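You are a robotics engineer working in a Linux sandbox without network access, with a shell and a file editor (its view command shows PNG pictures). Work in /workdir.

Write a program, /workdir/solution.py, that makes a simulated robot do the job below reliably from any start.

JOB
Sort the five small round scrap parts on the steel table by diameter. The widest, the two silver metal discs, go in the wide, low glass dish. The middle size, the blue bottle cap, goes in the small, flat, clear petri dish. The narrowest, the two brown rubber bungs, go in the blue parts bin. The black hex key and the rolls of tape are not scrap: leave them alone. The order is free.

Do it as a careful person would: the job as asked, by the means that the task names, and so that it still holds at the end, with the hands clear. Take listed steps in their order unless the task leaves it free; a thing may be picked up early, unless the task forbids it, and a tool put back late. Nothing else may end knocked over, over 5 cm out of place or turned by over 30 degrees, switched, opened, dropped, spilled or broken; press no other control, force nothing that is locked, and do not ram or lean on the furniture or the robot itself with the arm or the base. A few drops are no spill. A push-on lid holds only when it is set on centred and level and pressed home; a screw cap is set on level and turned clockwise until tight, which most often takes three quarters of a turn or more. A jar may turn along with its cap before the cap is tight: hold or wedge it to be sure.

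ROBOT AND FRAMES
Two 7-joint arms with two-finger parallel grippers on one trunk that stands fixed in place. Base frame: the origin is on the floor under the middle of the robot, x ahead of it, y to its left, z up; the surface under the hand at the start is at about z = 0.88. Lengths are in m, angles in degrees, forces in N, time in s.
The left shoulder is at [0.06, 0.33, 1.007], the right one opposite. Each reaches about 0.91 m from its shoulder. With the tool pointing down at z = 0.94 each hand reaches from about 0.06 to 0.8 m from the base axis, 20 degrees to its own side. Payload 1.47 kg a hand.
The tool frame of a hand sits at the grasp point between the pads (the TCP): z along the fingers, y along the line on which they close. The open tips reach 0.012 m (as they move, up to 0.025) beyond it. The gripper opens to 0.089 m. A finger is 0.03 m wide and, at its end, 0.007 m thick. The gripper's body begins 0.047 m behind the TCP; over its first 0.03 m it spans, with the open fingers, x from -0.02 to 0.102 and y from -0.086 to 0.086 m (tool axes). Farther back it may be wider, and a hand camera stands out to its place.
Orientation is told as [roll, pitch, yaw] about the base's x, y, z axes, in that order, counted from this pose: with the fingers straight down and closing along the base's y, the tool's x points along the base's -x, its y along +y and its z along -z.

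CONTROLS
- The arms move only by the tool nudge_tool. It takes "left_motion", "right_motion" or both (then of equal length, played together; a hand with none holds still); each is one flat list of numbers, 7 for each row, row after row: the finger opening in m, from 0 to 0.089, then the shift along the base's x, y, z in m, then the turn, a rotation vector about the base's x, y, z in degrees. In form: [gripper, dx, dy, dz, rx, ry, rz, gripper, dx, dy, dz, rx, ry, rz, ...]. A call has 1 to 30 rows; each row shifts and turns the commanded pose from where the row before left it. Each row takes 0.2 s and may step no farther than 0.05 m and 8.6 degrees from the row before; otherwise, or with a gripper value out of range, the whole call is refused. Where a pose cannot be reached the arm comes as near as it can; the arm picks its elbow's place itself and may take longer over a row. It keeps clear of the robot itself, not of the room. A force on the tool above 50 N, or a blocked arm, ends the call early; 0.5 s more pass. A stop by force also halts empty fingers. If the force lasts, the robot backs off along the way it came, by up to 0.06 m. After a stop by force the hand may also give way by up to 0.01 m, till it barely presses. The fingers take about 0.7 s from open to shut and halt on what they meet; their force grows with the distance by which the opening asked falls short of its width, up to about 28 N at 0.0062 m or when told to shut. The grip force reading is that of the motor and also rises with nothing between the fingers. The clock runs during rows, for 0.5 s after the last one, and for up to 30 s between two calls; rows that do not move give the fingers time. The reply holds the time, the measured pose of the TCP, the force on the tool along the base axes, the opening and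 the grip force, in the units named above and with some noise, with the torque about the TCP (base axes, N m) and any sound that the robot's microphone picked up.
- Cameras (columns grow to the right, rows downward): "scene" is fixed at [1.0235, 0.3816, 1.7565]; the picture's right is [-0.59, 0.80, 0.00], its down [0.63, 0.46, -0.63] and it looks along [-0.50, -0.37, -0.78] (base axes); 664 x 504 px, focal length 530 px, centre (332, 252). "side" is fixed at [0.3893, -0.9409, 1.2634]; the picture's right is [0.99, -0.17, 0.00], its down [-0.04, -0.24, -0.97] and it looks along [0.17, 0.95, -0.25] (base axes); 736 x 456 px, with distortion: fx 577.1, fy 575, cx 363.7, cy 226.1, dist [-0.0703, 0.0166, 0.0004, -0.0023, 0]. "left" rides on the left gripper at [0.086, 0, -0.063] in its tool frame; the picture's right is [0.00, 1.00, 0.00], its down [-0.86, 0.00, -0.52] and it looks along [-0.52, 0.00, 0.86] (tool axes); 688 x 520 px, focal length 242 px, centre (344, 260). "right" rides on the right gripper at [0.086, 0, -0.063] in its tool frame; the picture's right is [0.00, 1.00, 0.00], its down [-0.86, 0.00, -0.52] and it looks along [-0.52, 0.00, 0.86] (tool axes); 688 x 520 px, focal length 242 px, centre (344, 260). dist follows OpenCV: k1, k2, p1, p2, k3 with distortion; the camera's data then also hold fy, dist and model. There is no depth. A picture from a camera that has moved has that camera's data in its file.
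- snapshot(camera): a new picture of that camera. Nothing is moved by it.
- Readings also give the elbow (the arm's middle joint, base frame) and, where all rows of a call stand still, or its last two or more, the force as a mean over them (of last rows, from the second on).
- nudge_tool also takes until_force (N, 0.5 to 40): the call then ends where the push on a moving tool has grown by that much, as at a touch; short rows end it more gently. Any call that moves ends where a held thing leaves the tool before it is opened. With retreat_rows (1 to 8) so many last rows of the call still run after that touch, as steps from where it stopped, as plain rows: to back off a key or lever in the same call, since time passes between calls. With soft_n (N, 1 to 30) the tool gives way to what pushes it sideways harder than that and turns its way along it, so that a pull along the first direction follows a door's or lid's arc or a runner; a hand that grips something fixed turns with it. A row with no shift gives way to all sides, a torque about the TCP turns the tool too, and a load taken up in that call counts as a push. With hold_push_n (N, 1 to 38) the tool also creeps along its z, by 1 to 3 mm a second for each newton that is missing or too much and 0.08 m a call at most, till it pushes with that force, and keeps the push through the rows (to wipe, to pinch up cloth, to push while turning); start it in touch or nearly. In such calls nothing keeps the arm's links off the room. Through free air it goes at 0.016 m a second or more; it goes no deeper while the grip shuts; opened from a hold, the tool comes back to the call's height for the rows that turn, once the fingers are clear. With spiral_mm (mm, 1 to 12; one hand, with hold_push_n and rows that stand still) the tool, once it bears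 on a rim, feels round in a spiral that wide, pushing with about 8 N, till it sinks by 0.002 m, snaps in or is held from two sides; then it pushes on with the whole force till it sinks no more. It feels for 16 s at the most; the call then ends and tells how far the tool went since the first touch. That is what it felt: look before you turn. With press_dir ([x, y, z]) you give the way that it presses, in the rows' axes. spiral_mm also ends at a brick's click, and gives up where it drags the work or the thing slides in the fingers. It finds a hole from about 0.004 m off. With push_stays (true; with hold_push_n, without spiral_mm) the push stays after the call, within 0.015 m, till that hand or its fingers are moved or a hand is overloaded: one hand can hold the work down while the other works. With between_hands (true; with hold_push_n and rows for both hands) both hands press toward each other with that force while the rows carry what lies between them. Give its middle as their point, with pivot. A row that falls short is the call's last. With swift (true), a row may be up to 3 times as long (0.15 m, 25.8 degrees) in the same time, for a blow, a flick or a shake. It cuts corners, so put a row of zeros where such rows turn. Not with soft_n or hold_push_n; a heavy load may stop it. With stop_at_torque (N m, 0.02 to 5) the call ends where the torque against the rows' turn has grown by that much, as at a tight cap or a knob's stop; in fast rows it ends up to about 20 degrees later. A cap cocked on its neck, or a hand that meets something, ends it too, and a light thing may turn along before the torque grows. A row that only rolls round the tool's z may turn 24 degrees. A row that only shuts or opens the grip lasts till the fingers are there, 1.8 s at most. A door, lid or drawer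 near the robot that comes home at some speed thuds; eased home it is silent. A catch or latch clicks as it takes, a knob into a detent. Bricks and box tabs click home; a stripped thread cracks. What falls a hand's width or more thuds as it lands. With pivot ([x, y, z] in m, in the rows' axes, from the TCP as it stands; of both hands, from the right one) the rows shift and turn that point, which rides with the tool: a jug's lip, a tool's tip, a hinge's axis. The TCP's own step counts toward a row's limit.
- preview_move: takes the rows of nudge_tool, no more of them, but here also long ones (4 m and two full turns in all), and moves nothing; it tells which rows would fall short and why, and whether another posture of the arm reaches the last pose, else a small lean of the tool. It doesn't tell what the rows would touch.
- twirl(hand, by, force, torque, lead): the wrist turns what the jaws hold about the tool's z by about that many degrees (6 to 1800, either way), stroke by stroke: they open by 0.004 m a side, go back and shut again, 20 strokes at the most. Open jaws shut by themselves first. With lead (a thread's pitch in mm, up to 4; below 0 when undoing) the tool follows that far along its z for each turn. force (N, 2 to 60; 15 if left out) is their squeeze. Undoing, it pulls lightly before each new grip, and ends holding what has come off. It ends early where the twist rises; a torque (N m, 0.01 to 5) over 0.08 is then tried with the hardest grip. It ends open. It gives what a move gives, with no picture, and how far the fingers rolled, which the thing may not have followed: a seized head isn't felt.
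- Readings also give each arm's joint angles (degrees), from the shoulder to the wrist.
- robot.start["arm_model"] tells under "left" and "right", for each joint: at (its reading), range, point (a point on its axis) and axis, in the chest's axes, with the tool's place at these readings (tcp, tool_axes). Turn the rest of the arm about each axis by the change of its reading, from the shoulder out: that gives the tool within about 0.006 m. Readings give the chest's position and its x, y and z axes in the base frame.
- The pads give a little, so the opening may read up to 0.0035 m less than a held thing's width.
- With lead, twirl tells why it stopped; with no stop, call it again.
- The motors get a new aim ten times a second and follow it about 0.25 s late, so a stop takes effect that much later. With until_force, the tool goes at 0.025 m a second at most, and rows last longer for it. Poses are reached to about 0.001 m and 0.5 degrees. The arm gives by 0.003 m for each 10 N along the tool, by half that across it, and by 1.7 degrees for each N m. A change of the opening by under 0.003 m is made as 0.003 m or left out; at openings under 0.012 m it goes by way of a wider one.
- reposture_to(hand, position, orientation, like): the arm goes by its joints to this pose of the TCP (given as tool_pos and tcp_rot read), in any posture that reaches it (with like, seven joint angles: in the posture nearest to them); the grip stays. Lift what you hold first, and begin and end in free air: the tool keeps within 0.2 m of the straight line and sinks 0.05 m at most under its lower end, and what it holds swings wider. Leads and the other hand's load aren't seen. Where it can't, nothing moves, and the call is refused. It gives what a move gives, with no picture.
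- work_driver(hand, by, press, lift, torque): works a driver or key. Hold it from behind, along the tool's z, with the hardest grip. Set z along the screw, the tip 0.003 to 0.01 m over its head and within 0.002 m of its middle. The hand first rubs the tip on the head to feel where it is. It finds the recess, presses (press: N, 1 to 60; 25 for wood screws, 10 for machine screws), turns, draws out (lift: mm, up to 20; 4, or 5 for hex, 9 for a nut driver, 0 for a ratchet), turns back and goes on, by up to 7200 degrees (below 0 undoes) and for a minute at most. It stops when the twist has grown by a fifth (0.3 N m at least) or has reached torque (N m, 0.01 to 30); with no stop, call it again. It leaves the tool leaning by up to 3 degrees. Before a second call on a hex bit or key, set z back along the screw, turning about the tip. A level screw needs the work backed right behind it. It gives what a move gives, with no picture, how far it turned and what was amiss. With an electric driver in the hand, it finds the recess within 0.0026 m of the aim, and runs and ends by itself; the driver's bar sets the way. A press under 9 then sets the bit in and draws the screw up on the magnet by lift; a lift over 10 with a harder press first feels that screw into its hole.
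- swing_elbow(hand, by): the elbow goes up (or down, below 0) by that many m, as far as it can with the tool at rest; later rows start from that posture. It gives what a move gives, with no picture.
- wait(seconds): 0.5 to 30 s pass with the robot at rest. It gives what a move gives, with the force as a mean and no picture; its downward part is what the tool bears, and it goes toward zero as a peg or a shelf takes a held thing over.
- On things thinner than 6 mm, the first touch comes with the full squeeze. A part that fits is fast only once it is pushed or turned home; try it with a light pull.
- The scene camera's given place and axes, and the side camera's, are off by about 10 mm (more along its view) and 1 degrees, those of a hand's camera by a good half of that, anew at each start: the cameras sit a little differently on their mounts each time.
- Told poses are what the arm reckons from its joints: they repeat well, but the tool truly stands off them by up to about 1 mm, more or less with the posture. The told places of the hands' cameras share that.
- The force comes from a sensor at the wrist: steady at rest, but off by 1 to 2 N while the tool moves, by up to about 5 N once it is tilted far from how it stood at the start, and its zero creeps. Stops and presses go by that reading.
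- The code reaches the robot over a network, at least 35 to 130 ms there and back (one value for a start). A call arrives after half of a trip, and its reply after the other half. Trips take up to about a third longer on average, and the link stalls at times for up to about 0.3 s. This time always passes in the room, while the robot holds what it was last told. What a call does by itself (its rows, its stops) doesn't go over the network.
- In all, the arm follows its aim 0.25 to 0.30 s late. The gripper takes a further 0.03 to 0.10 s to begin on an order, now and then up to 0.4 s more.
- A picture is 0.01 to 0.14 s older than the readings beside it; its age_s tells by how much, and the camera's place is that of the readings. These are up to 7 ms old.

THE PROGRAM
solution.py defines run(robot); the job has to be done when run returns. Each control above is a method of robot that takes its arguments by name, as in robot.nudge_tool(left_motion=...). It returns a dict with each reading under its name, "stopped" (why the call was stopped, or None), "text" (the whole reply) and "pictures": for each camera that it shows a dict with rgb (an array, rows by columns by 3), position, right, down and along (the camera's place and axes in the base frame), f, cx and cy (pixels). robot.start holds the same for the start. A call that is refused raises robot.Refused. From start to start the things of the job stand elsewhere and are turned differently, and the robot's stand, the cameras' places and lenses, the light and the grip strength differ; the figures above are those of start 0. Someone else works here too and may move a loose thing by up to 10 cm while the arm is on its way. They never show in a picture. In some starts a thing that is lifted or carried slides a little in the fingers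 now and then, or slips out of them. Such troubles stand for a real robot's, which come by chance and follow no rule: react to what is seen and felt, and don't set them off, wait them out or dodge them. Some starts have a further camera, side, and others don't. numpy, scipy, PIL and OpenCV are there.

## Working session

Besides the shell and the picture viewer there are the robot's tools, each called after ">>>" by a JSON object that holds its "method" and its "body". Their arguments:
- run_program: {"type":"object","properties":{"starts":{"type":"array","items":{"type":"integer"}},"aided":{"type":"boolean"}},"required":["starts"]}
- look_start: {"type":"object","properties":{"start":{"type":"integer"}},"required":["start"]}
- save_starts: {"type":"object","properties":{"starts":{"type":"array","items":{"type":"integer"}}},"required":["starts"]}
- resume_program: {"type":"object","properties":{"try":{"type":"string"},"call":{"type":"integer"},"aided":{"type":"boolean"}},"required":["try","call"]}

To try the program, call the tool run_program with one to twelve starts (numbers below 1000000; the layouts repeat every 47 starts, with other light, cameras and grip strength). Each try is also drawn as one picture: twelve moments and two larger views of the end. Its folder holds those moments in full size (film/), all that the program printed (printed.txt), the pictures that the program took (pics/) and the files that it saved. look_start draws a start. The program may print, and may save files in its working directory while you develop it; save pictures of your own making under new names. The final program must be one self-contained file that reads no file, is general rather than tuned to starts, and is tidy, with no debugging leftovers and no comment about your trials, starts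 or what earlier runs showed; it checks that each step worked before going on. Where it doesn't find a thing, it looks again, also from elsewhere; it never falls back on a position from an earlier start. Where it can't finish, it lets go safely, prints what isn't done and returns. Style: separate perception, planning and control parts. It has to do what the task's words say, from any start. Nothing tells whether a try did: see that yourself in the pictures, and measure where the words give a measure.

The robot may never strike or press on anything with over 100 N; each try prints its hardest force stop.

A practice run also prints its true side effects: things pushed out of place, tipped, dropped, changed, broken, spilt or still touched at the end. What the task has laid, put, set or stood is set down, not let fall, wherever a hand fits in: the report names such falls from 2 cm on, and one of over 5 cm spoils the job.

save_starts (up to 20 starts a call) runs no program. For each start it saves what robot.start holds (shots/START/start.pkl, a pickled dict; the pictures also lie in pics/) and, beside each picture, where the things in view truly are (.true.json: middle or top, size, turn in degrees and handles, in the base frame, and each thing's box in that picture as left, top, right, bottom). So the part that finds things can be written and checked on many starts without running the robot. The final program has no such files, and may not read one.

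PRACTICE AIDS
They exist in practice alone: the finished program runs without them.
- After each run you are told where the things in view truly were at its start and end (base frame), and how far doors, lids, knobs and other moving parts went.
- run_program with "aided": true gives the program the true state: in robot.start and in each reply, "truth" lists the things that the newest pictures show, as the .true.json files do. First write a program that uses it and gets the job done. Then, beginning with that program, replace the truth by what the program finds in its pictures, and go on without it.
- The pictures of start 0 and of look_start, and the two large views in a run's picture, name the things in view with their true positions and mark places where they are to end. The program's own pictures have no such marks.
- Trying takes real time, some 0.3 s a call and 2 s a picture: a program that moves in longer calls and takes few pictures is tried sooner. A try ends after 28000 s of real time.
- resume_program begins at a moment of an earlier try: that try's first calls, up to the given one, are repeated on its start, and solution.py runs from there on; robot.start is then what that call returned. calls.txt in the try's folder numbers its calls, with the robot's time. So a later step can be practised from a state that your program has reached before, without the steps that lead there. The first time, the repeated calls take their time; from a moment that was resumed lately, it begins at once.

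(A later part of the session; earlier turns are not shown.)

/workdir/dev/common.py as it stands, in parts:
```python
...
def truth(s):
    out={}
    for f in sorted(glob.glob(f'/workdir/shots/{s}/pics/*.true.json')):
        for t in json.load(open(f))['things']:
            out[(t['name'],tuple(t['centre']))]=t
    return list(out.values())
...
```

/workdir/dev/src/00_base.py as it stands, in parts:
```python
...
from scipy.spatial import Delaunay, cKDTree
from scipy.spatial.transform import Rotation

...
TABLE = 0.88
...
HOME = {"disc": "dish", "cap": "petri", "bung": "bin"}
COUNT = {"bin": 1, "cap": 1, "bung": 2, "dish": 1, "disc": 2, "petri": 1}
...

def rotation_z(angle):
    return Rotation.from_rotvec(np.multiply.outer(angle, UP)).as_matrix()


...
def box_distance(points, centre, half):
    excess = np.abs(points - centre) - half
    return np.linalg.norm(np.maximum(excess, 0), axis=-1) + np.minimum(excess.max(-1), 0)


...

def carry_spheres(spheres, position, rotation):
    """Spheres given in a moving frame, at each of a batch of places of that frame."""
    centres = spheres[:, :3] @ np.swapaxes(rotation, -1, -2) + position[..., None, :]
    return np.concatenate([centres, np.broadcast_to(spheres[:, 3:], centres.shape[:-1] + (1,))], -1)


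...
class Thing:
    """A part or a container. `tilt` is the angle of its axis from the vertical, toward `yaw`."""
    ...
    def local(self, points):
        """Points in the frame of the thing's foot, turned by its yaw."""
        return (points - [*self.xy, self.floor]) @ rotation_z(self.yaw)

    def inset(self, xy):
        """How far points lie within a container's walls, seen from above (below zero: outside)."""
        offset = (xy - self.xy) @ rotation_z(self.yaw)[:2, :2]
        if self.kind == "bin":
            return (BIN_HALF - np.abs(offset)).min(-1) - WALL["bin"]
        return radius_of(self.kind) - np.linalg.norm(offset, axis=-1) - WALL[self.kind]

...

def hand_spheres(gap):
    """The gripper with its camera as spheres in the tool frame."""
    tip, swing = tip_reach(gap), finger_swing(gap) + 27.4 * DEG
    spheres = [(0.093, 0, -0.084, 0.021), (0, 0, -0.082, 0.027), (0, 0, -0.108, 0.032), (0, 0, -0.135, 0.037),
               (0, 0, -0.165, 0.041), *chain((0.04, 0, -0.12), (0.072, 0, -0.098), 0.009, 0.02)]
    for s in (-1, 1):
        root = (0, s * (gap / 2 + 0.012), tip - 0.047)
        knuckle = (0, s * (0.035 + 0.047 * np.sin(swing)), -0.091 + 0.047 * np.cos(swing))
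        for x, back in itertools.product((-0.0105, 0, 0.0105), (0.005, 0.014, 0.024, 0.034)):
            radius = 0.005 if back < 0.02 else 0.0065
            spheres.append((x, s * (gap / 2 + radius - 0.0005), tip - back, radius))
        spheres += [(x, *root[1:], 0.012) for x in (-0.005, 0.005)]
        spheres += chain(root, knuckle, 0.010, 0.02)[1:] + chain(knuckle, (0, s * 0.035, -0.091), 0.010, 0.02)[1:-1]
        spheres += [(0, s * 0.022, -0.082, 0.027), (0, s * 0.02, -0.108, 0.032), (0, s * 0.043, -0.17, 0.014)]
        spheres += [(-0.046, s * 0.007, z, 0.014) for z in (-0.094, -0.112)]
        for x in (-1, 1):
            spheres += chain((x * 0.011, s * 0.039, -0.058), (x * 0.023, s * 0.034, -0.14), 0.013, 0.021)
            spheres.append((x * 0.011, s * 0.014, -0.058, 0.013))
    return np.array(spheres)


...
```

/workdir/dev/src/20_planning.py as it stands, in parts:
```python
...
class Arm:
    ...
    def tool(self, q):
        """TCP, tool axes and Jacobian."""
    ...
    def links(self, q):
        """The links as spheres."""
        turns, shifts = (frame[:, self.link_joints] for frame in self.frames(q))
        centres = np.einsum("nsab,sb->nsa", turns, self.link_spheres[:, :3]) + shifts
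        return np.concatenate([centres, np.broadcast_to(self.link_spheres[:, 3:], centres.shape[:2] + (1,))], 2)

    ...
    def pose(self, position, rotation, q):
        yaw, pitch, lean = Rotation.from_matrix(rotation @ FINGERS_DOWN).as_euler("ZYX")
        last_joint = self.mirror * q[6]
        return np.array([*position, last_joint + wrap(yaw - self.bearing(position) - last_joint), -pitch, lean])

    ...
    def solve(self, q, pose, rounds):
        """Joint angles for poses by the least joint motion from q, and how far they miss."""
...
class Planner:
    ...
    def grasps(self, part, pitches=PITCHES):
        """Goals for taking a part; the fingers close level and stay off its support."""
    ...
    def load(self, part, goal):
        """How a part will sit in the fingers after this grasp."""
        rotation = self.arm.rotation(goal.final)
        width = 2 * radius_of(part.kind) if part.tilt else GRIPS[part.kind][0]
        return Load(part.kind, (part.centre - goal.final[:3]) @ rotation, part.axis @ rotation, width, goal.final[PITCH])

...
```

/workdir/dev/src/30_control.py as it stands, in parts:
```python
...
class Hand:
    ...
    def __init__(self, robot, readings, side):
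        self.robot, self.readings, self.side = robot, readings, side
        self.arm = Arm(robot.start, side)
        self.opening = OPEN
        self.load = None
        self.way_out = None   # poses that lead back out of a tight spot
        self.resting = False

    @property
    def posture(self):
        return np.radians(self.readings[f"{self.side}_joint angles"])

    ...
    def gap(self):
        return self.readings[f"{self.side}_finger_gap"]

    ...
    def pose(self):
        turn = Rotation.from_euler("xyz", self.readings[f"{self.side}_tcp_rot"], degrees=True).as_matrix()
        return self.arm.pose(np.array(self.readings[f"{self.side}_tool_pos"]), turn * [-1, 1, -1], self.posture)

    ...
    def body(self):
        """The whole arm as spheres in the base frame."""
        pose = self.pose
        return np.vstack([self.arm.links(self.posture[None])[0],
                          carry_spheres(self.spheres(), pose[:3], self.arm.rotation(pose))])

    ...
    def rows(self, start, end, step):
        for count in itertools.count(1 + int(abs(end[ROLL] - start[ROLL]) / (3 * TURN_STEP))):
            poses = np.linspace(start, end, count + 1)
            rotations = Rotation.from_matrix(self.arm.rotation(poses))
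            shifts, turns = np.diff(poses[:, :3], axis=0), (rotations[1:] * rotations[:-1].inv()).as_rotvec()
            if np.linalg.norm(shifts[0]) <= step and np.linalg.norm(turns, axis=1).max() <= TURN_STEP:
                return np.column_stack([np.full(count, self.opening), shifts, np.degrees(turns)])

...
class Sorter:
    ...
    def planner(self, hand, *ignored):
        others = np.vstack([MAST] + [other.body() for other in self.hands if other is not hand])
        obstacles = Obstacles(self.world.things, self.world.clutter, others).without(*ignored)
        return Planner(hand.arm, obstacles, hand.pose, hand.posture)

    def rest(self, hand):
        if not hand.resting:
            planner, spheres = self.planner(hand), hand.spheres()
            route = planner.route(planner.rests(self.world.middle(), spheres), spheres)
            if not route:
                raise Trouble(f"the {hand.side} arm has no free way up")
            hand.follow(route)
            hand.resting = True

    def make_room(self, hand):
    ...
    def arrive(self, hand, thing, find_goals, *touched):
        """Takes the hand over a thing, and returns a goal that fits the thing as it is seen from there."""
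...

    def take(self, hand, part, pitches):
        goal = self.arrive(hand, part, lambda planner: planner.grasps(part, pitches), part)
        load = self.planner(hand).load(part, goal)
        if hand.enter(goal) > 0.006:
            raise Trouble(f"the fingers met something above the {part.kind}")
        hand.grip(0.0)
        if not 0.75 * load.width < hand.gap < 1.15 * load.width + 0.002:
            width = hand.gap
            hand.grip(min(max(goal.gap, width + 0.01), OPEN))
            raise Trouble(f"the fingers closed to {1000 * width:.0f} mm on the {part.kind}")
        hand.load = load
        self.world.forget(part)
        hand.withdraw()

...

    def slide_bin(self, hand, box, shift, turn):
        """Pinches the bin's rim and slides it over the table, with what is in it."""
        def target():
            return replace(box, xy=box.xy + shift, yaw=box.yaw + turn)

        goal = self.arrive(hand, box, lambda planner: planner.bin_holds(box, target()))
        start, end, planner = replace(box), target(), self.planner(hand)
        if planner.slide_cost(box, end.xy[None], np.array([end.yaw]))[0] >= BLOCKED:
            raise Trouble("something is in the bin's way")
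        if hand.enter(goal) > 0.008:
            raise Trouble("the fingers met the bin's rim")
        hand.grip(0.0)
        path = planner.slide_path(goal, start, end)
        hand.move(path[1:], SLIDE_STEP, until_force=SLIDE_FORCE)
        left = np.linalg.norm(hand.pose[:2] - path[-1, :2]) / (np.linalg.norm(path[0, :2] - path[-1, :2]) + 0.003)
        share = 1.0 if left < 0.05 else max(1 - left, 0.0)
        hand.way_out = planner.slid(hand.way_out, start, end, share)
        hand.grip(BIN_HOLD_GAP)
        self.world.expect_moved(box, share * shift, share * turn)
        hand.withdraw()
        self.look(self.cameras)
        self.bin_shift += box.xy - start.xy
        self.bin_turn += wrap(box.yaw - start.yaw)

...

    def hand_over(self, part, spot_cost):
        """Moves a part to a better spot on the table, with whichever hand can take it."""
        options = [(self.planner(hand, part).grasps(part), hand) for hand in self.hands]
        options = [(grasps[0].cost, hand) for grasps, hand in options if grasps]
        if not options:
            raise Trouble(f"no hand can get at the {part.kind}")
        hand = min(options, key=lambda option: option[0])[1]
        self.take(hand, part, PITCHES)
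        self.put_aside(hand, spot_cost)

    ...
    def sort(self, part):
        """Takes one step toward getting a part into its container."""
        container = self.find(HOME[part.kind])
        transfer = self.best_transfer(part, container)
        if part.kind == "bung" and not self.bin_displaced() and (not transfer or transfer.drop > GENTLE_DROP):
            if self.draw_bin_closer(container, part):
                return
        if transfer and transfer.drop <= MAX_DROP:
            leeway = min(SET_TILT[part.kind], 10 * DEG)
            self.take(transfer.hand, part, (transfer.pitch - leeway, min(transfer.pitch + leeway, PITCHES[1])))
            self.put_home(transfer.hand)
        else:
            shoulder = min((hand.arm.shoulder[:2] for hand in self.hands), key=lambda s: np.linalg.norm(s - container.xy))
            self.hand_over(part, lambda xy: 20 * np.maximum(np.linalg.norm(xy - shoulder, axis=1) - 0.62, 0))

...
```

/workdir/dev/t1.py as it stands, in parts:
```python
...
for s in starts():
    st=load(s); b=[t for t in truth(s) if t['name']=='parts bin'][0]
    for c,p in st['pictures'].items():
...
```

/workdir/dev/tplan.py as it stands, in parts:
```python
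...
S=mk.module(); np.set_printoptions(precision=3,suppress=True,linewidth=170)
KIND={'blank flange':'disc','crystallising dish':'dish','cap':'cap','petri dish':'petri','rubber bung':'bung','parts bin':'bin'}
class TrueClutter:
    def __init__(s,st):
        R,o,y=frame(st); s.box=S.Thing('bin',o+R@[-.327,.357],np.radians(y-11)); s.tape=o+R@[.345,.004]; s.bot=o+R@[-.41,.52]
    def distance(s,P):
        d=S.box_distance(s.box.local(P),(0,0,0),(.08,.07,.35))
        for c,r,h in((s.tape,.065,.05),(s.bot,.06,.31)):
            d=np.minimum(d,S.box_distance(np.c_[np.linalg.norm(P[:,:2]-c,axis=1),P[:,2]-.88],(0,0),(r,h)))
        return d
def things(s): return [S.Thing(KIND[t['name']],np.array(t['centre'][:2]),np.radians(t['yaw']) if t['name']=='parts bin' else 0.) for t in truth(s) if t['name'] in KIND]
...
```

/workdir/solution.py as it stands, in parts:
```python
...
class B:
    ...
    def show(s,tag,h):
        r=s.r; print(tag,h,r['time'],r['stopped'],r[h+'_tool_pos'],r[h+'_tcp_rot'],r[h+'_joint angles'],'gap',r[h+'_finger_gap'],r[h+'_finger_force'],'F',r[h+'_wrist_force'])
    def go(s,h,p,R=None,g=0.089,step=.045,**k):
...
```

```bash
cd /workdir/dev; cat > stub.py <<'E'

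KIND={'blank flange':'disc','crystallising dish':'dish','cap':'cap','petri dish':'petri','rubber bung':'bung','parts bin':'bin'}
TRUTH=[]
class TrueClutter:
    def __init__(s,truth):
        cap=[t for t in truth if t['name']=='cap'][0]; y=cap['yaw']; R=rotation_z(np.radians(y))[:2,:2]; o=np.array(cap['centre'][:2])
        s.box=Thing('bin',o+R@[-.327,.357],np.radians(y-11)); s.cyl=[(o+R@[.345,.004],.062,.05),(o+R@[-.41,.52],.06,.31)]
    def distance(s,P):
        d=box_distance(s.box.local(P),(0,0,0),(.08,.07,.35))
        for c,r,h in s.cyl:
            d=np.minimum(d,box_distance(np.c_[np.linalg.norm(P[:,:2]-c,axis=1),P[:,2]-.88],(0,0),(r,h)))
        return d
class World:
    def __init__(s): s.things=[]; s.clutter=None; s.held=[]; s.spots=[]
    def observe(s,pictures,body,held):
        s.held=held; out=[]
        if s.clutter is None: s.clutter=TrueClutter(TRUTH)
        for t in TRUTH:
            if t['name'] not in KIND: continue
            k=KIND[t['name']]; xy=np.array(t['centre'][:2])
            if t['foot_top_z'][0]>.9 or t['foot_top_z'][0]<.8: continue
            c=sorted([x for x in s.of_kind(k) if x not in out],key=lambda x:np.linalg.norm(x.xy-xy))
            if c and np.linalg.norm(c[0].xy-xy)<.02: x=c[0]
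            elif s.missing([k]): x=Thing(k,xy); s.things.append(x)
            else:
                others=[np.array(u['centre'][:2]) for u in TRUTH if u['name']==t['name'] and u is not t]
                c=[x for x in c if all(np.linalg.norm(x.xy-o)>.02 for o in others)]
                if not c: continue
                x=c[0]; print('   MOVED',k,x.xy,xy)
            x.xy=xy; x.yaw=np.radians(t['yaw']) if k=='bin' else 0.; out.append(x)
            if t['tilt']>20: print('   TILTED',t)
        if not s.spots: s.spots=[t.xy.copy() for t in s.things]
        return out
    def of_kind(s,k): return [t for t in s.things if t.kind==k]
    def missing(s,kinds): return [k for k in kinds if len(s.of_kind(k))+s.held.count(k)<COUNT[k]]
    def places_to_search(s,kinds): return s.spots
    def middle(s): return np.array([*np.mean(s.spots,0),TABLE])
    def area(s): return np.array(s.spots)
    def forget(s,t): s.things.remove(t)
    def expect(s,t): s.things.append(t); s.held=[]
    def at_home(s,p): return any(c.inset(p.xy)>0 for c in s.of_kind(HOME[p.kind]))
    def expect_moved(s,box,shift,turn):
        for t in s.things:
            if t is not box and box.inset(t.xy)>0: t.xy=box.xy+shift+rotation_z(turn)[:2,:2]@(t.xy-box.xy)
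        box.xy=box.xy+shift; box.yaw+=turn
E
cat > rec.py <<'E'

import pickle as _pk, time as _tm, traceback as _tb
class _Rec:
    def __init__(s,robot):
        s._r=robot; s.start=robot.start; s.Refused=robot.Refused; s.log=[]; s.last=dict(robot.start); s.n=0
        s._truth(robot.start,True)
        for c,p in robot.start['pictures'].items(): s._pic(c,p,robot.start)
    def _truth(s,r,new):
        if 'TRUTH' in globals() and 'truth' in r:
            if new: TRUTH[:]=r['truth']
    def _pic(s,c,p,r):
        q={k:v for k,v in p.items() if k!='rgb'}; q['png']=cv2.imencode('.png',p['rgb'])[1]
        s.log.append(('pic',c,q,{k:v for k,v in s.last.items() if k not in('pictures','text','truth','arm_model')},r.get('truth')))
    def __getattr__(s,name):
        f=getattr(s._r,name)
        def g(**k):
            r=f(**k); s.n+=1
            if name=='snapshot':
                s._pic(k['camera'],r['pictures'][k['camera']],r); s._truth(r,True); print('  #%d snap'%s.n,k['camera'])
            else:
                s.last.update(r); h='left' if 'left_motion' in k or k.get('hand')=='left' else 'right'
                m=k.get(h+'_motion',[0])
                print('  #%d %s %s n%d g%.3f%s t%.0f'%(s.n,name[:5],h[0],len(m)//7,m[0],' F' if 'until_force' in k else '',r['time']),r[h+'_tool_pos'],np.round(r[h+'_joint angles']).astype(int).tolist(),'gap',r[h+'_finger_gap'],'F',r[h+'_wrist_force'],r['stopped'] or '', ' / '.join(l for l in r['text'].split('\n') if 'sound' in l.lower() or 'heard' in l.lower()))
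            return r
        return g
def _trace(cls,name):
    f=getattr(cls,name)
    def g(self,*a,**k):
        d=lambda x: '%s(%.3f,%.3f,%.0f,%.0f)'%(x.kind,*x.xy,np.degrees(x.yaw),np.degrees(x.tilt)) if isinstance(x,Thing) else x.side if isinstance(x,Hand) else 'goal c%.1f d%.0f %s %s'%(x.cost,x.drop*1000,x.final[:3].round(3),np.degrees(x.final[3:]).round()) if isinstance(x,Goal) else str(np.round(x,3)) if isinstance(x,(np.ndarray,float)) else ''
        print(name,*[d(x) for x in a],'cpu %.0f'%_tm.process_time()); s=getattr(self,'robot',None)
        r=f(self,*a,**k)
        if name=='best_transfer': print('  ->',r and (r.hand.side,round(r.cost,1),round(r.drop*1000),round(np.degrees(r.pitch))))
        return r
    setattr(cls,name,g)
for _n in('sort','take','set_down','put_aside','slide_bin','best_transfer','recover','survey','look_closely','put_bin_back','draw_bin_closer','hand_over'): _trace(Sorter,_n)
for _n in('enter','swing'): _trace(Hand,_n)
_run=run
def run(robot):
    r=_Rec(robot)
    try: _run(r)
    except Exception: _tb.print_exc(file=__import__('sys').stdout)
    if getattr(robot,'fake',None) is not True: _pk.dump((r.log,{k:v for k,v in robot.start.items() if k!='pictures'}),open('log.pkl','wb'))
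E
cat > build.py <<'E'
import sys,glob
def text(mode):
    rd=lambda f:open('/workdir/dev/'+f).read()
    if mode=='truth': return rd('src/00_base.py')+rd('stub.py')+rd('src/20_planning.py')+rd('src/30_control.py')+rd('rec.py')
    s=''.join(open(f).read() for f in sorted(glob.glob('/workdir/dev/src/*.py')))
    return s+rd('rec.py') if mode=='rec' else s
if __name__=='__main__': open('/workdir/solution.py','w').write(text(sys.argv[1]))
E
cat > fake.py <<'E'
# kinematic stand-in for the robot, for logic tests with the true state
from common import *; import build,sys,copy,time,io,contextlib
G={}; exec(compile(build.text('truth'),'/workdir/dev/_truth.py','exec'),G); open('/workdir/dev/_truth.py','w').write(build.text('truth'))
S=type('S',(),G); Rot=G['Rotation']
class Fake:
    fake=True
    class Refused(Exception): pass
    def __init__(s,n):
        s.start=load(n); s.T=copy.deepcopy(truth(n)); s.start['truth']=s.T; s.A={h:G['Arm'](s.start,h) for h in G['SIDES']}
        s.q={h:np.radians(s.start[h+'_joint angles']) for h in s.A}; s.gap={h:.089 for h in s.A}; s.held={h:None for h in s.A}; s.t=0; s.cl=G['TrueClutter'](s.T); s.worst=1
        s.b0=copy.deepcopy([t for t in s.T if t['name']=='parts bin'][0])
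    def reply(s):
        r=dict(stopped=None,text='',time=s.t)
        for h,A in s.A.items():
            p,R,_=A.tool(s.q[h][None]); r[h+'_tool_pos']=p[0].round(4).tolist(); r[h+'_tcp_rot']=Rot.from_matrix(R[0]*[-1,1,-1]).as_euler('xyz',degrees=True); r[h+'_joint angles']=np.degrees(s.q[h]); r[h+'_finger_gap']=s.gap[h]; r[h+'_wrist_force']=0
        return r
    def snapshot(s,camera): return dict(pictures={camera:dict(rgb=np.zeros((2,2,3),np.uint8))},truth=s.T)
    def carry(s,h):
        if s.held[h]:
            t,c,y=s.held[h]; p,R,_=s.A[h].tool(s.q[h][None]); t['centre']=(p[0]+R[0]@c).tolist(); t['foot_top_z'][0]=t['centre'][2]-t['size'][2]/2
            if t['name']=='parts bin':
                v=R[0]@y; t['yaw']=np.degrees(np.arctan2(v[1],v[0]))
                for u,cc in s.inbin: u['centre']=(p[0]+R[0]@cc).tolist()
    def reposture_to(s,hand,position,orientation,like): s.q[hand]=np.radians(like); s.t+=1.5; s.carry(hand); return s.reply()
    def nudge_tool(s,left_motion=None,right_motion=None,**k):
        h='left' if left_motion else 'right'; A=s.A[h]; rows=np.reshape(left_motion or right_motion,(-1,7)); p,R,_=A.tool(s.q[h][None]); p,R=p[0],R[0]
        assert len(rows)<=30 and np.linalg.norm(rows[:,1:4],axis=1).max()<=.05 and np.linalg.norm(rows[:,4:],axis=1).max()<=8.6
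        for r in rows:
            p=p+r[1:4]; R=Rot.from_rotvec(r[4:],degrees=True).as_matrix()@R; s.t+=.2
            s.q[h]=A.solve(s.q[h][None],A.pose(p,R,s.q[h])[None],5)[0][0]; s.carry(h)
            sp=np.vstack([A.links(s.q[h][None])[0],G['carry_spheres'](G['hand_spheres'](s.gap[h]),p,R)]); s.worst=min(s.worst,(s.cl.distance(sp[:,:3])-sp[:,3]).min())
        g=rows[-1,0]
        if g==0 and not s.held[h] and s.gap[h]>0:
            s.gap[h]=0
            for t in s.T:
                kd=G['KIND'].get(t['name'])
                if kd in G['HOME'] and np.linalg.norm(p-t['centre'])<.045 or kd=='bin' and p[2]>.97 and np.linalg.norm(p-t['centre'])<.17:
                    s.held[h]=(t,(t['centre']-p)@R,G['rotation_z'](np.radians(t['yaw']))[:,0]@R); s.gap[h]=G['GRIPS'][kd][0] if kd!='bin' else .003
                    if kd=='bin': s.inbin=[(u,(u['centre']-p)@R) for u in s.T if u.get('in') and u['name']=='rubber bung']
                    break
        elif g>0:
            if s.held[h]:
                t=s.held[h][0]; t['in']=True; s.falls.append(round((t['foot_top_z'][0]-.883)*1000)); t['foot_top_z'][0]=.88; t['centre'][2]=.88+t['size'][2]/2
            s.held[h]=None; s.gap[h]=g
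        s.t+=.5; return s.reply()
for n in map(int,sys.argv[2:]):
    f=Fake(n); f.falls=[]; t0=time.time(); buf=io.StringIO()
    if sys.argv[1]=='v': G['run'](f)
    else:
        with contextlib.redirect_stdout(buf): G['run'](f)
        L=buf.getvalue().split('\n'); open('/tmp/fake%d.txt'%n,'w').write(buf.getvalue())
        b=[t for t in f.T if t['name']=='parts bin'][0]
        print(n,'cpu %.0f t %.0f clutter %.3f'%(time.time()-t0,f.t,f.worst),'falls',f.falls,'bin %.3f'%np.linalg.norm(np.subtract(b['centre'],f.b0['centre'])),{k:sum(l.startswith(k) for l in L) for k in('swing','slide_bin','hand_over','  #')},[l for l in L if l.startswith(('Trouble','Not','All','Trace'))],flush=True)
E
python fake.py v 0 2>&1 | cut -c1-200 | head -150
```

```text
survey cpu 1
  #1 nudge l n23 g0.089 t5 [0.3987, 0.3009, 1.3499] [18, -51, -15, 118, 16, 60, -31] gap 0.089 F 0  
  #2 nudge r n23 g0.089 t10 [0.3989, -0.3003, 1.35] [6, -49, -11, 118, 26, 63, -39] gap 0.089 F 0  
  #3 snap scene
  #4 snap right
  #5 snap left
  #6 snap side
sort cap(0.453,-0.014,0,0) cpu 2
best_transfer cap(0.453,-0.014,0,0) petri(0.477,-0.147,0,0) cpu 2
  -> ('left', np.float64(2.9), 0, 0)
take left cap(0.453,-0.014,0,0)  cpu 4
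  #7 nudge l n14 g0.089 t13 [0.453, -0.014, 0.9831] [35, 10, 7, 103, -1, 68, -27] gap 0.089 F 0  
  #8 nudge l n1 g0.073 t14 [0.453, -0.014, 0.9831] [35, 10, 7, 103, -1, 68, -27] gap 0.073 F 0  
  #9 snap left
enter goal c0.0 d0 [ 0.453 -0.014  0.913] [-27.   0.   0.] cpu 6
  #10 nudge l n7 g0.073 F t16 [0.453, -0.014, 0.913] [35, 13, 7, 110, -2, 57, -26] gap 0.073 F 0  
  #11 nudge l n1 g0.000 t17 [0.453, -0.014, 0.913] [35, 13, 7, 110, -2, 57, -26] gap 0.047 F 0  
  #12 nudge l n2 g0.000 t18 [0.453, -0.014, 0.9281] [35, 12, 7, 109, -2, 59, -26] gap 0.047 F 0  
  #13 nudge l n4 g0.000 t19 [0.453, -0.014, 0.983] [35, 10, 7, 103, -1, 68, -27] gap 0.047 F 0  
  #14 nudge l n4 g0.000 t20 [0.477, -0.1471, 0.9846] [42, 34, 10, 67, -6, 79, -24] gap 0.047 F 0  
  #15 snap left
set_down left goal c2.2 d0 [ 0.477 -0.147  0.915] [-27.  -0.   0.] 0.882 cpu 7
enter goal c2.2 d0 [ 0.477 -0.147  0.915] [-27.  -0.   0.] cpu 7
  #16 nudge l n6 g0.000 F t22 [0.477, -0.147, 0.9206] [42, 35, 10, 76, -6, 69, -24] gap 0.047 F 0  
  #17 nudge l n7 g0.000 F t24 [0.477, -0.147, 0.9106] [42, 36, 10, 77, -6, 68, -24] gap 0.047 F 0  
  #18 nudge l n1 g0.055 t25 [0.477, -0.147, 0.9106] [42, 36, 10, 77, -6, 68, -24] gap 0.055 F 0  
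  #19 nudge l n2 g0.055 t25 [0.4771, -0.1471, 0.9296] [42, 35, 10, 75, -6, 71, -24] gap 0.055 F 0  
  #20 nudge l n4 g0.055 t27 [0.477, -0.147, 0.9846] [42, 34, 10, 67, -6, 79, -24] gap 0.055 F 0  
  #21 snap left
sort disc(0.650,0.297,0,0) cpu 7
best_transfer disc(0.650,0.297,0,0) dish(0.491,0.180,0,0) cpu 7
  -> ('left', np.float64(0.7), 0, 0)
take left disc(0.650,0.297,0,0)  cpu 9
  #22 nudge l n1 g0.055 t27 [0.477, -0.147, 0.9975] [43, 34, 10, 65, -6, 81, -24] gap 0.055 F 0  
swing [ 1.181  0.651 -0.542  1.119  0.319  1.451 -0.633] cpu 10
  #23 repos l n0 g0.000 t29 [0.4765, -0.1435, 0.9827] [55, 36, -10, 64, 6, 82, -30] gap 0.055 F 0  
  #24 repos l n0 g0.000 t30 [0.477, -0.147, 0.9976] [68, 37, -31, 64, 18, 83, -36] gap 0.055 F 0  
  #25 nudge l n1 g0.055 t31 [0.477, -0.147, 1.0246] [66, 38, -31, 58, 18, 88, -36] gap 0.055 F 0  
  #26 nudge l n14 g0.055 t34 [0.65, 0.297, 1.0246] [37, 31, -49, 76, 23, 83, -40] gap 0.055 F 0  
  #27 nudge l n2 g0.055 t35 [0.65, 0.297, 0.9834] [39, 31, -48, 82, 24, 77, -41] gap 0.055 F 0  
  #28 nudge l n1 g0.050 t36 [0.65, 0.297, 0.9834] [39, 31, -48, 82, 24, 77, -41] gap 0.05 F 0  
  #29 snap left
enter goal c0.6 d0 [0.65  0.297 0.913] [-27.   0.   0.] cpu 10
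  #30 nudge l n7 g0.050 F t38 [0.65, 0.297, 0.9134] [39, 34, -47, 90, 26, 67, -43] gap 0.05 F 0  
  #31 nudge l n1 g0.000 t39 [0.65, 0.297, 0.9134] [39, 34, -47, 90, 26, 67, -43] gap 0.024 F 0  
  #32 nudge l n2 g0.000 t40 [0.65, 0.297, 0.9284] [39, 33, -47, 89, 26, 69, -43] gap 0.024 F 0  
  #33 nudge l n4 g0.000 t41 [0.65, 0.297, 0.9834] [39, 31, -48, 82, 24, 77, -41] gap 0.024 F 0  
  #34 nudge l n2 g0.000 t42 [0.65, 0.297, 1.0266] [37, 31, -49, 76, 23, 84, -40] gap 0.024 F 0  
  #35 nudge l n6 g0.000 t44 [0.4899, 0.1745, 1.0265] [70, -6, -48, 111, -5, 73, -23] gap 0.024 F 0  
  #36 snap left
set_down left goal c0.0 d0 [0.49  0.175 0.917] [-26.  -0.   0.] 0.883 cpu 12
enter goal c0.0 d0 [0.49  0.175 0.917] [-26.  -0.   0.] cpu 12
  #37 nudge l n9 g0.000 F t46 [0.4897, 0.1747, 0.9225] [69, 1, -49, 124, 1, 56, -27] gap 0.024 F 0  
  #38 nudge l n7 g0.000 F t48 [0.4897, 0.1747, 0.9126] [69, 2, -49, 125, 2, 54, -28] gap 0.024 F 0  
  #39 nudge l n1 g0.040 t48 [0.4897, 0.1747, 0.9126] [69, 2, -49, 125, 2, 54, -28] gap 0.04 F 0  
  #40 nudge l n2 g0.040 t49 [0.4898, 0.1746, 0.9315] [69, 0, -49, 123, 0, 57, -26] gap 0.04 F 0  
  #41 nudge l n7 g0.040 t51 [0.4898, 0.1746, 1.0265] [70, -6, -48, 111, -5, 73, -23] gap 0.04 F 0  
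  #42 snap left
sort disc(0.656,-0.037,0,0) cpu 12
best_transfer disc(0.656,-0.037,0,0) dish(0.491,0.180,0,0) cpu 12
  -> None
hand_over disc(0.656,-0.037,0,0)  cpu 21
take right disc(0.656,-0.037,0,0)  cpu 23
  #43 nudge l n11 g0.040 t54 [0.3986, 0.3005, 1.35] [53, -61, -24, 118, -20, 61, -4] gap 0.04 F 0  
  #44 nudge r n15 g0.089 t57 [0.656, -0.037, 0.9834] [25, 44, 2, 52, -2, 85, -37] gap 0.089 F 0  
  #45 nudge r n1 g0.050 t58 [0.656, -0.037, 0.9834] [25, 44, 2, 52, -2, 85, -37] gap 0.05 F 0  
  #46 snap right
enter goal c0.1 d0 [ 0.656 -0.037  0.913] [38.  0.  0.] cpu 25
  #47 nudge r n7 g0.050 F t60 [0.656, -0.037, 0.9134] [25, 43, 2, 64, -2, 73, -37] gap 0.05 F 0  
  #48 nudge r n1 g0.000 t61 [0.656, -0.037, 0.9134] [25, 43, 2, 64, -2, 73, -37] gap 0.024 F 0  
  #49 nudge r n2 g0.000 t62 [0.656, -0.037, 0.9284] [25, 43, 2, 62, -2, 75, -37] gap 0.024 F 0  
  #50 nudge r n4 g0.000 t63 [0.656, -0.037, 0.9835] [25, 44, 2, 52, -2, 85, -37] gap 0.024 F 0  
put_aside right  cpu 25
  #51 nudge r n6 g0.000 t65 [0.4547, -0.0145, 0.9835] [36, 6, 3, 107, 0, 67, 2] gap 0.024 F 0  
  #52 snap right
set_down right goal c0.1 d0 [ 0.455 -0.014  0.914] [-2.  0.  0.] 0.88 cpu 27
enter goal c0.1 d0 [ 0.455 -0.014  0.914] [-2.  0.  0.] cpu 27
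  #53 nudge r n6 g0.000 F t66 [0.4547, -0.0144, 0.9195] [36, 9, 3, 114, -1, 57, 3] gap 0.024 F 0  
  #54 nudge r n7 g0.000 F t68 [0.4547, -0.0145, 0.9095] [36, 10, 3, 115, -1, 55, 3] gap 0.024 F 0  
  #55 nudge r n1 g0.040 t69 [0.4547, -0.0145, 0.9095] [36, 10, 3, 115, -1, 55, 3] gap 0.04 F 0  
  #56 nudge r n2 g0.040 t70 [0.4548, -0.0145, 0.9285] [36, 9, 3, 113, 0, 58, 3] gap 0.04 F 0  
  #57 nudge r n4 g0.040 t71 [0.4547, -0.0145, 0.9836] [36, 6, 3, 107, 0, 67, 2] gap 0.04 F 0  
  #58 snap right
sort disc(0.455,-0.014,0,0) cpu 27
best_transfer disc(0.455,-0.014,0,0) dish(0.491,0.180,0,0) cpu 27
  -> ('right', np.float64(3.6), 0, 18)
take right disc(0.455,-0.014,0,0)  cpu 31
  #59 nudge r n2 g0.040 t72 [0.4475, -0.0199, 0.9852] [36, -1, 3, 118, 0, 56, 2] gap 0.04 F 0  
  #60 nudge r n1 g0.050 t73 [0.4475, -0.0199, 0.9852] [36, -1, 3, 118, 0, 56, 2] gap 0.05 F 0  
  #61 snap right
enter goal c0.1 d0 [ 0.453 -0.016  0.915] [-2.  8.  0.] cpu 32
  #62 nudge r n7 g0.050 F t75 [0.4526, -0.0161, 0.9153] [36, 4, 3, 123, -1, 45, 3] gap 0.05 F 0  
  #63 nudge r n1 g0.000 t75 [0.4526, -0.0161, 0.9153] [36, 4, 3, 123, -1, 45, 3] gap 0.024 F 0  
  #64 nudge r n1 g0.000 t76 [0.4526, -0.0161, 0.9302] [36, 3, 3, 122, -1, 47, 3] gap 0.024 F 0  
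  #65 nudge r n4 g0.000 t77 [0.4475, -0.0199, 0.9853] [36, -1, 3, 118, 0, 56, 2] gap 0.024 F 0  
  #66 nudge r n2 g0.000 t78 [0.4475, -0.0199, 1.0295] [36, -3, 3, 112, 0, 63, 2] gap 0.024 F 0  
  #67 nudge r n8 g0.000 t80 [0.5108, 0.2193, 1.0295] [46, 48, 9, 40, -4, 82, -15] gap 0.024 F 0  
  #68 snap right
set_down right goal c2.7 d0 [0.513 0.224 0.919] [16. 11.  0.] 0.883 cpu 33
enter goal c2.7 d0 [0.513 0.224 0.919] [16. 11.  0.] cpu 33
  #69 nudge r n9 g0.000 F t83 [0.5128, 0.2244, 0.9255] [44, 46, 9, 61, -4, 63, -15] gap 0.024 F 0  
  #70 nudge r n7 g0.000 F t85 [0.5129, 0.2244, 0.9155] [44, 46, 9, 62, -4, 62, -15] gap 0.024 F 0  
  #71 nudge r n1 g0.040 t85 [0.5129, 0.2244, 0.9155] [44, 46, 9, 62, -4, 62, -15] gap 0.04 F 0  
  #72 nudge r n2 g0.040 t86 [0.5129, 0.2243, 0.9345] [45, 46, 9, 60, -4, 65, -15] gap 0.04 F 0  
  #73 nudge r n7 g0.040 t88 [0.5107, 0.2194, 1.0294] [46, 48, 9, 40, -4, 82, -15] gap 0.04 F 0  
  #74 snap right
sort bung(0.552,0.000,0,0) cpu 33
best_transfer bung(0.552,0.000,0,0) bin(0.833,0.044,35,0) cpu 33
  -> ('right', np.float64(19.2), 56, 0)
draw_bin_closer bin(0.833,0.044,35,0) bung(0.552,0.000,0,0) cpu 38
slide_bin right bin(0.833,0.044,35,0) [-0.046  0.017] -0.018 cpu 43
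  #75 nudge r n3 g0.040 t89 [0.4819, 0.1843, 1.0925] [44, 35, 10, 51, -3, 84, -15] gap 0.04 F 0  
  #76 nudge r n8 g0.040 t91 [0.7261, 0.106, 1.0924] [32, 43, 1, 51, 0, 48, -2] gap 0.04 F 0  
  #77 nudge r n2 g0.040 t92 [0.7296, 0.1084, 1.0524] [32, 43, 2, 58, 0, 42, -2] gap 0.04 F 0  
  #78 snap right
enter goal c1.2 d0 [0.746 0.12  1.002] [ 2. 38.  0.] cpu 44
  #79 nudge r n5 g0.040 F t94 [0.7465, 0.1201, 1.0025] [32, 50, 1, 54, 0, 39, -2] gap 0.04 F 0  
  #80 nudge r n1 g0.000 t94 [0.7465, 0.1201, 1.0025] [32, 50, 1, 54, 0, 39, -2] gap 0.003 F 0  
  #81 nudge r n7 g0.000 F t96 [0.702, 0.1384, 1.0024] [37, 42, -1, 68, -2, 33, 4] gap 0.003 F 0  
  #82 nudge r n1 g0.040 t97 [0.702, 0.1384, 1.0024] [37, 42, -1, 68, -2, 33, 4] gap 0.04 F 0  
  #83 nudge r n2 g0.040 t98 [0.7021, 0.1385, 1.0174] [37, 41, -1, 66, -2, 35, 3] gap 0.04 F 0  
  #84 nudge r n3 g0.040 t99 [0.6851, 0.1269, 1.0525] [37, 35, -1, 70, -2, 37, 4] gap 0.04 F 0  
  #85 snap scene
  #86 snap right
  #87 snap left
  #88 snap side
sort bung(0.552,0.000,0,0) cpu 44
best_transfer bung(0.552,0.000,0,0) bin(0.787,0.061,34,0) cpu 44
  -> ('right', np.float64(14.8), 45, 0)
hand_over bung(0.552,0.000,0,0)  cpu 49
take right bung(0.552,0.000,0,0)  cpu 51
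  #89 nudge r n2 g0.040 t100 [0.6851, 0.1269, 1.0925] [37, 35, -1, 63, -2, 44, 3] gap 0.04 F 0  
  #90 nudge r n6 g0.040 t102 [0.552, 0.0, 1.0925] [34, 26, -1, 61, 0, 93, 2] gap 0.04 F 0  
  #91 nudge r n4 g0.040 t103 [0.552, 0.0, 0.9854] [35, 24, -1, 83, 0, 74, 2] gap 0.04 F 0  
  #92 nudge r n1 g0.059 t104 [0.552, 0.0, 0.9854] [35, 24, -1, 83, 0, 74, 2] gap 0.059 F 0  
  #93 snap right
enter goal c0.0 d0 [ 0.552 -0.     0.915] [-2.  0.  0.] cpu 52
  #94 nudge r n7 g0.059 F t105 [0.552, 0.0, 0.9155] [35, 26, -1, 91, 0, 63, 2] gap 0.059 F 0  
  #95 nudge r n1 g0.000 t106 [0.552, 0.0, 0.9155] [35, 26, -1, 91, 0, 63, 2] gap 0.033 F 0  
  #96 nudge r n1 g0.000 t107 [0.552, 0.0, 0.9305] [35, 25, -1, 89, 0, 65, 2] gap 0.033 F 0  
  #97 nudge r n4 g0.000 t108 [0.552, 0.0, 0.9855] [35, 24, -1, 83, 0, 74, 2] gap 0.033 F 0  
put_aside right  cpu 52
  #98 nudge r n1 g0.000 t109 [0.5535, -0.0047, 0.9855] [34, 23, -1, 83, 0, 73, 1] gap 0.033 F 0  
  #99 snap right
set_down right goal c0.0 d0 [ 0.554 -0.005  0.916] [-1.  0.  0.] 0.88 cpu 54
enter goal c0.0 d0 [ 0.554 -0.005  0.916] [-1.  0.  0.] cpu 54
  #100 nudge r n6 g0.000 F t111 [0.5537, -0.0047, 0.9216] [34, 25, -1, 91, 0, 64, 1] gap 0.033 F 0  
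  #101 nudge r n7 g0.000 F t112 [0.5536, -0.0048, 0.9115] [34, 26, -1, 92, 1, 62, 1] gap 0.033 F 0  
  #102 nudge r n1 g0.045 t113 [0.5536, -0.0048, 0.9115] [34, 26, -1, 92, 1, 62, 1] gap 0.045 F 0  
  #103 nudge r n2 g0.045 t114 [0.5536, -0.0047, 0.9306] [34, 25, -1, 90, 0, 65, 1] gap 0.045 F 0  
```

```bash
cd /workdir/dev; python - <<'E'
p='/workdir/dev/src/30_control.py'; s=open(p).read()
s=s.replace("""        self.resting = False

    @property
    def posture""","""        self.resting = False
        self.resting_body = self.body()   # where the arm is whenever the other one works

    @property
    def posture""")
s=s.replace("[other.body() for other in self.hands if other is not hand]","[other.resting_body for other in self.hands if other is not hand]")
s=s.replace("            hand.resting = True\n","            hand.resting, hand.resting_body = True, hand.body()\n")
s=s.replace("""    def take(self, hand, part, pitches):
        goal = self.arrive(hand, part, lambda planner: planner.grasps(part, pitches), part)""","""    def take(self, hand, part, pitch):
        pitches = (pitch - 3 * DEG, pitch + 3 * DEG)
        goal = self.arrive(hand, part, lambda planner: planner.grasps(part, pitches) or planner.grasps(part), part)""")
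s=s.replace("""            leeway = min(SET_TILT[part.kind], 10 * DEG)
            self.take(transfer.hand, part, (transfer.pitch - leeway, min(transfer.pitch + leeway, PITCHES[1])))
""","""            self.take(transfer.hand, part, transfer.pitch)
""")
s=s.replace("""        options = [(grasps[0].cost, hand) for grasps, hand in options if grasps]
""","""        options = [(grasps[0], hand) for grasps, hand in options if grasps]
""")
s=s.replace("""        hand = min(options, key=lambda option: option[0])[1]
        self.take(hand, part, PITCHES)
""","""        grasp, hand = min(options, key=lambda option: option[0].cost)
        self.take(hand, part, grasp.final[PITCH])
""")
open(p,'w').write(s)
E
(python fake.py q $(seq 0 2 34) > /tmp/a.txt 2>&1 & sleep 2; python fake.py q $(seq 1 2 33) > /tmp/b.txt 2>&1; wait); cat /tmp/a.txt /tmp/b.txt | sort -n | cut -c1-330
```

```text
Still running in the background as job /tmp/bash_jobs.1000/2f029d0bd01a (pid 1951).
```

```bash
cat /tmp/a.txt /tmp/b.txt | sort -n | cut -c1-330; top -bn1 | head -12
```

```text
0 cpu 74 t 153 clutter 0.026 falls [-5, -4, 1, -4, 3, 30, -3] bin 0.001 {'swing': 2, 'slide_bin': 2, 'hand_over': 0, '  #': 127} ['Traceback (most recent call last):']
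1 cpu 43 t 110 clutter 0.049 falls [-5, -4, -1, -4, 0] bin 0.000 {'swing': 0, 'slide_bin': 0, 'hand_over': 0, '  #': 93} ['All five parts are sorted.']
2 cpu 90 t 77 clutter 0.035 falls [-5, 2, 4] bin 0.000 {'swing': 0, 'slide_bin': 0, 'hand_over': 0, '  #': 96} ['Trouble: the left arm has no free way there.', 'Trouble: the left arm has no free way there.', 'Trouble: the left arm has no free way there.', 'Trouble: the left arm has no free way there.', 'Trouble: the left arm has
3 cpu 114 t 104 clutter 0.018 falls [-6, 27, -3, 29, -3] bin 0.001 {'swing': 0, 'slide_bin': 2, 'hand_over': 0, '  #': 125} ['Trouble: the left arm has no free way there.', 'Trouble: the left arm has no free way there.', 'Trouble: the left arm has no free way there.', 'Trouble: the left arm has no free way there.', 'Trouble: the
4 cpu 204 t 274 clutter 0.008 falls [-5, -4, -7, -7, -7, -3, 2, 3, -7, -7, -7, -7, -7, -7] bin 0.079 {'swing': 1, 'slide_bin': 1, 'hand_over': 7, '  #': 259} ["Trouble: the bin can't be slid back.", "Trouble: the bin can't be slid back.", 'Trouble: the right arm has no free way there.', 'Trouble: the right arm has no free way th
5 cpu 84 t 77 clutter 0.065 falls [-5, 1, 2] bin 0.000 {'swing': 0, 'slide_bin': 0, 'hand_over': 0, '  #': 94} ['Trouble: the left arm has no free way there.', 'Trouble: the left arm has no free way there.', 'Trouble: the left arm has no free way there.', 'Trouble: the left arm has no free way there.', 'Trouble: the left arm has
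6 cpu 101 t 94 clutter 0.027 falls [-6, -4, 11, 15] bin 0.143 {'swing': 0, 'slide_bin': 1, 'hand_over': 0, '  #': 129} ['Trouble: the left arm has no free way there.', 'Trouble: the left arm has no free way there.', 'Trouble: the left arm has no free way there.', 'Trouble: the left arm has no free way there.', "Trouble: the bin 
7 cpu 98 t 90 clutter 0.047 falls [-5, -4, 3, 3] bin 0.084 {'swing': 0, 'slide_bin': 1, 'hand_over': 0, '  #': 130} ['Trouble: the left arm has no free way there.', 'Trouble: the left arm has no free way there.', 'Trouble: the left arm has no free way there.', 'Trouble: the left arm has no free way there.', "Trouble: the bin can
8 cpu 80 t 170 clutter -0.000 falls [-5, -4, -3, -4, 3, 12, -3, -3] bin 0.001 {'swing': 3, 'slide_bin': 3, 'hand_over': 0, '  #': 146} ['Traceback (most recent call last):']
9 cpu 36 t 118 clutter 0.036 falls [-5, -4, -3, -4, -2] bin 0.000 {'swing': 0, 'slide_bin': 0, 'hand_over': 0, '  #': 98} ['All five parts are sorted.']
10 cpu 81 t 75 clutter 0.014 falls [-5, 9, 12] bin 0.000 {'swing': 0, 'slide_bin': 0, 'hand_over': 0, '  #': 94} ['Trouble: the left arm has no free way there.', 'Trouble: the left arm has no free way there.', 'Trouble: the left arm has no free way there.', 'Trouble: the left arm has no free way there.', 'Trouble: the left arm h
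11 cpu 156 t 209 clutter 0.022 falls [-5, -3, 4, 22, -3, -4, -7, -7, -7, -7, -7] bin 0.001 {'swing': 1, 'slide_bin': 2, 'hand_over': 5, '  #': 197} ['Trouble: the left arm has no free way there.', 'Trouble: the left arm has no free way there.', 'Trouble: the left arm has no free way there.', 'Trouble: the left arm has no free wa
12 cpu 86 t 88 clutter 0.024 falls [-6, -3, 3, 12] bin 0.121 {'swing': 0, 'slide_bin': 1, 'hand_over': 0, '  #': 130} ['Trouble: the left arm has no free way there.', 'Trouble: the left arm has no free way there.', 'Trouble: the left arm has no free way there.', 'Trouble: the left arm has no free way there.', "Trouble: the bin c
13 cpu 43 t 145 clutter 0.035 falls [-5, -4, -3, 0, 1] bin 0.000 {'swing': 4, 'slide_bin': 0, 'hand_over': 0, '  #': 113} ['All five parts are sorted.']
14 cpu 67 t 178 clutter 0.014 falls [-5, -4, 0, -4, 1, 1, -3, -3] bin 0.001 {'swing': 4, 'slide_bin': 3, 'hand_over': 0, '  #': 156} ['Traceback (most recent call last):']
15 cpu 42 t 126 clutter 0.039 falls [-5, -4, -1, -4, -3] bin 0.000 {'swing': 1, 'slide_bin': 0, 'hand_over': 0, '  #': 100} ['All five parts are sorted.']
16 cpu 64 t 153 clutter 0.024 falls [-5, -4, -3, 4, -4, 1, -3] bin 0.001 {'swing': 2, 'slide_bin': 2, 'hand_over': 0, '  #': 132} ['Traceback (most recent call last):']
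17 cpu 57 t 140 clutter 0.010 falls [-5, -4, -1, -3, 3, 21] bin 0.090 {'swing': 2, 'slide_bin': 1, 'hand_over': 0, '  #': 135} ["Trouble: the bin can't be slid back.", "Trouble: the bin can't be slid back.", "Trouble: the bin can't be slid back.", "Trouble: the bin can't be slid back.", "Trouble: the bin can't be slid back.", 'T
18 cpu 39 t 115 clutter 0.017 falls [-5, -4, -2, -3, 0] bin 0.000 {'swing': 0, 'slide_bin': 0, 'hand_over': 0, '  #': 95} ['All five parts are sorted.']
19 cpu 69 t 73 clutter 0.043 falls [-5, 31, 25] bin 0.000 {'swing': 0, 'slide_bin': 0, 'hand_over': 0, '  #': 95} ['Trouble: the left arm has no free way there.', 'Trouble: the left arm has no free way there.', 'Trouble: the left arm has no free way there.', 'Trouble: the left arm has no free way there.', 'Trouble: the left arm 
20 cpu 43 t 158 clutter 0.031 falls [-5, -4, -3, 15, 21] bin 0.000 {'swing': 5, 'slide_bin': 0, 'hand_over': 0, '  #': 119} ['All five parts are sorted.']
21 cpu 95 t 91 clutter 0.050 falls [-5, -3, 2, 29] bin 0.089 {'swing': 0, 'slide_bin': 1, 'hand_over': 0, '  #': 130} ['Trouble: the left arm has no free way there.', 'Trouble: the left arm has no free way there.', 'Trouble: the left arm has no free way there.', 'Trouble: the left arm has no free way there.', "Trouble: the bin c
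22 cpu 52 t 153 clutter 0.039 falls [-5, -4, -1, -4, 3, 5] bin 0.094 {'swing': 2, 'slide_bin': 1, 'hand_over': 0, '  #': 138} ["Trouble: the bin can't be slid back.", "Trouble: the bin can't be slid back.", "Trouble: the bin can't be slid back.", "Trouble: the bin can't be slid back.", "Trouble: the bin can't be slid back.", 'Tr
23 cpu 93 t 96 clutter 0.050 falls [-5, -3, 1, 1] bin 0.135 {'swing': 1, 'slide_bin': 1, 'hand_over': 0, '  #': 132} ['Trouble: the left arm has no free way there.', 'Trouble: the left arm has no free way there.', 'Trouble: the left arm has no free way there.', 'Trouble: the left arm has no free way there.', "Trouble: the bin ca
24 cpu 93 t 116 clutter 0.013 falls [-5, 22, -4, 3, -3] bin 0.001 {'swing': 0, 'slide_bin': 2, 'hand_over': 0, '  #': 130} ['Trouble: the left arm has no free way there.', 'Trouble: the left arm has no free way there.', 'Trouble: the left arm has no free way there.', 'Trouble: the left arm has no free way there.', 'Trouble: the 
25 cpu 69 t 82 clutter 0.011 falls [-6, -1, 1] bin 0.000 {'swing': 0, 'slide_bin': 0, 'hand_over': 0, '  #': 96} ['Trouble: the left arm has no free way there.', 'Trouble: the left arm has no free way there.', 'Trouble: the left arm has no free way there.', 'Trouble: the left arm has no free way there.', 'Trouble: the left arm h
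26 cpu 72 t 78 clutter 0.084 falls [-5, 0, 0] bin 0.000 {'swing': 0, 'slide_bin': 0, 'hand_over': 0, '  #': 96} ['Trouble: the left arm has no free way there.', 'Trouble: the left arm has no free way there.', 'Trouble: the left arm has no free way there.', 'Trouble: the left arm has no free way there.', 'Trouble: the left arm ha
27 cpu 84 t 95 clutter 0.016 falls [-6, 5, -4, 1, -3] bin 0.001 {'swing': 0, 'slide_bin': 2, 'hand_over': 0, '  #': 122} ['Trouble: the left arm has no free way there.', 'Trouble: the left arm has no free way there.', 'Trouble: the left arm has no free way there.', 'Trouble: the left arm has no free way there.', 'Trouble: the le
top - 08:27:49 up  1:05,  0 users,  load average: 3.09, 3.10, 2.48
Tasks: 85 total, 3 running, 82 sleep, 0 d-sleep, 0 stopped, 0 zombie
%Cpu(s):100.0 us,  0.0 sy,  0.0 ni,  0.0 id,  0.0 wa,  0.0 hi,  0.0 si,  0.0 st 
MiB Mem :   3984.7 total,   3452.4 free,    538.7 used,    212.2 buff/cache     
MiB Swap:      0.0 total,      0.0 free,      0.0 used.   3446.0 avail Mem 

  PID USER      PR  NI    VIRT    RES    SHR S  %CPU  %MEM     TIME+ COMMAND
 1955 agent     20   0  579640 173332  55392 R 103.5   4.2  19:22.97 python3.13
 1961 agent     20   0  578180 170772  55572 R  93.7   4.2  19:16.67 python3.13
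    1 root      10 -10   65380  13348   9996 S   4.9   0.3   0:10.74 process_a+
    2 root      20   0       0      0      0 S   0.0   0.0   0:00.00 kthreadd
    3 root      20   0       0      0      0 S   0.0   0.0   0:00.00 pool_work+
```

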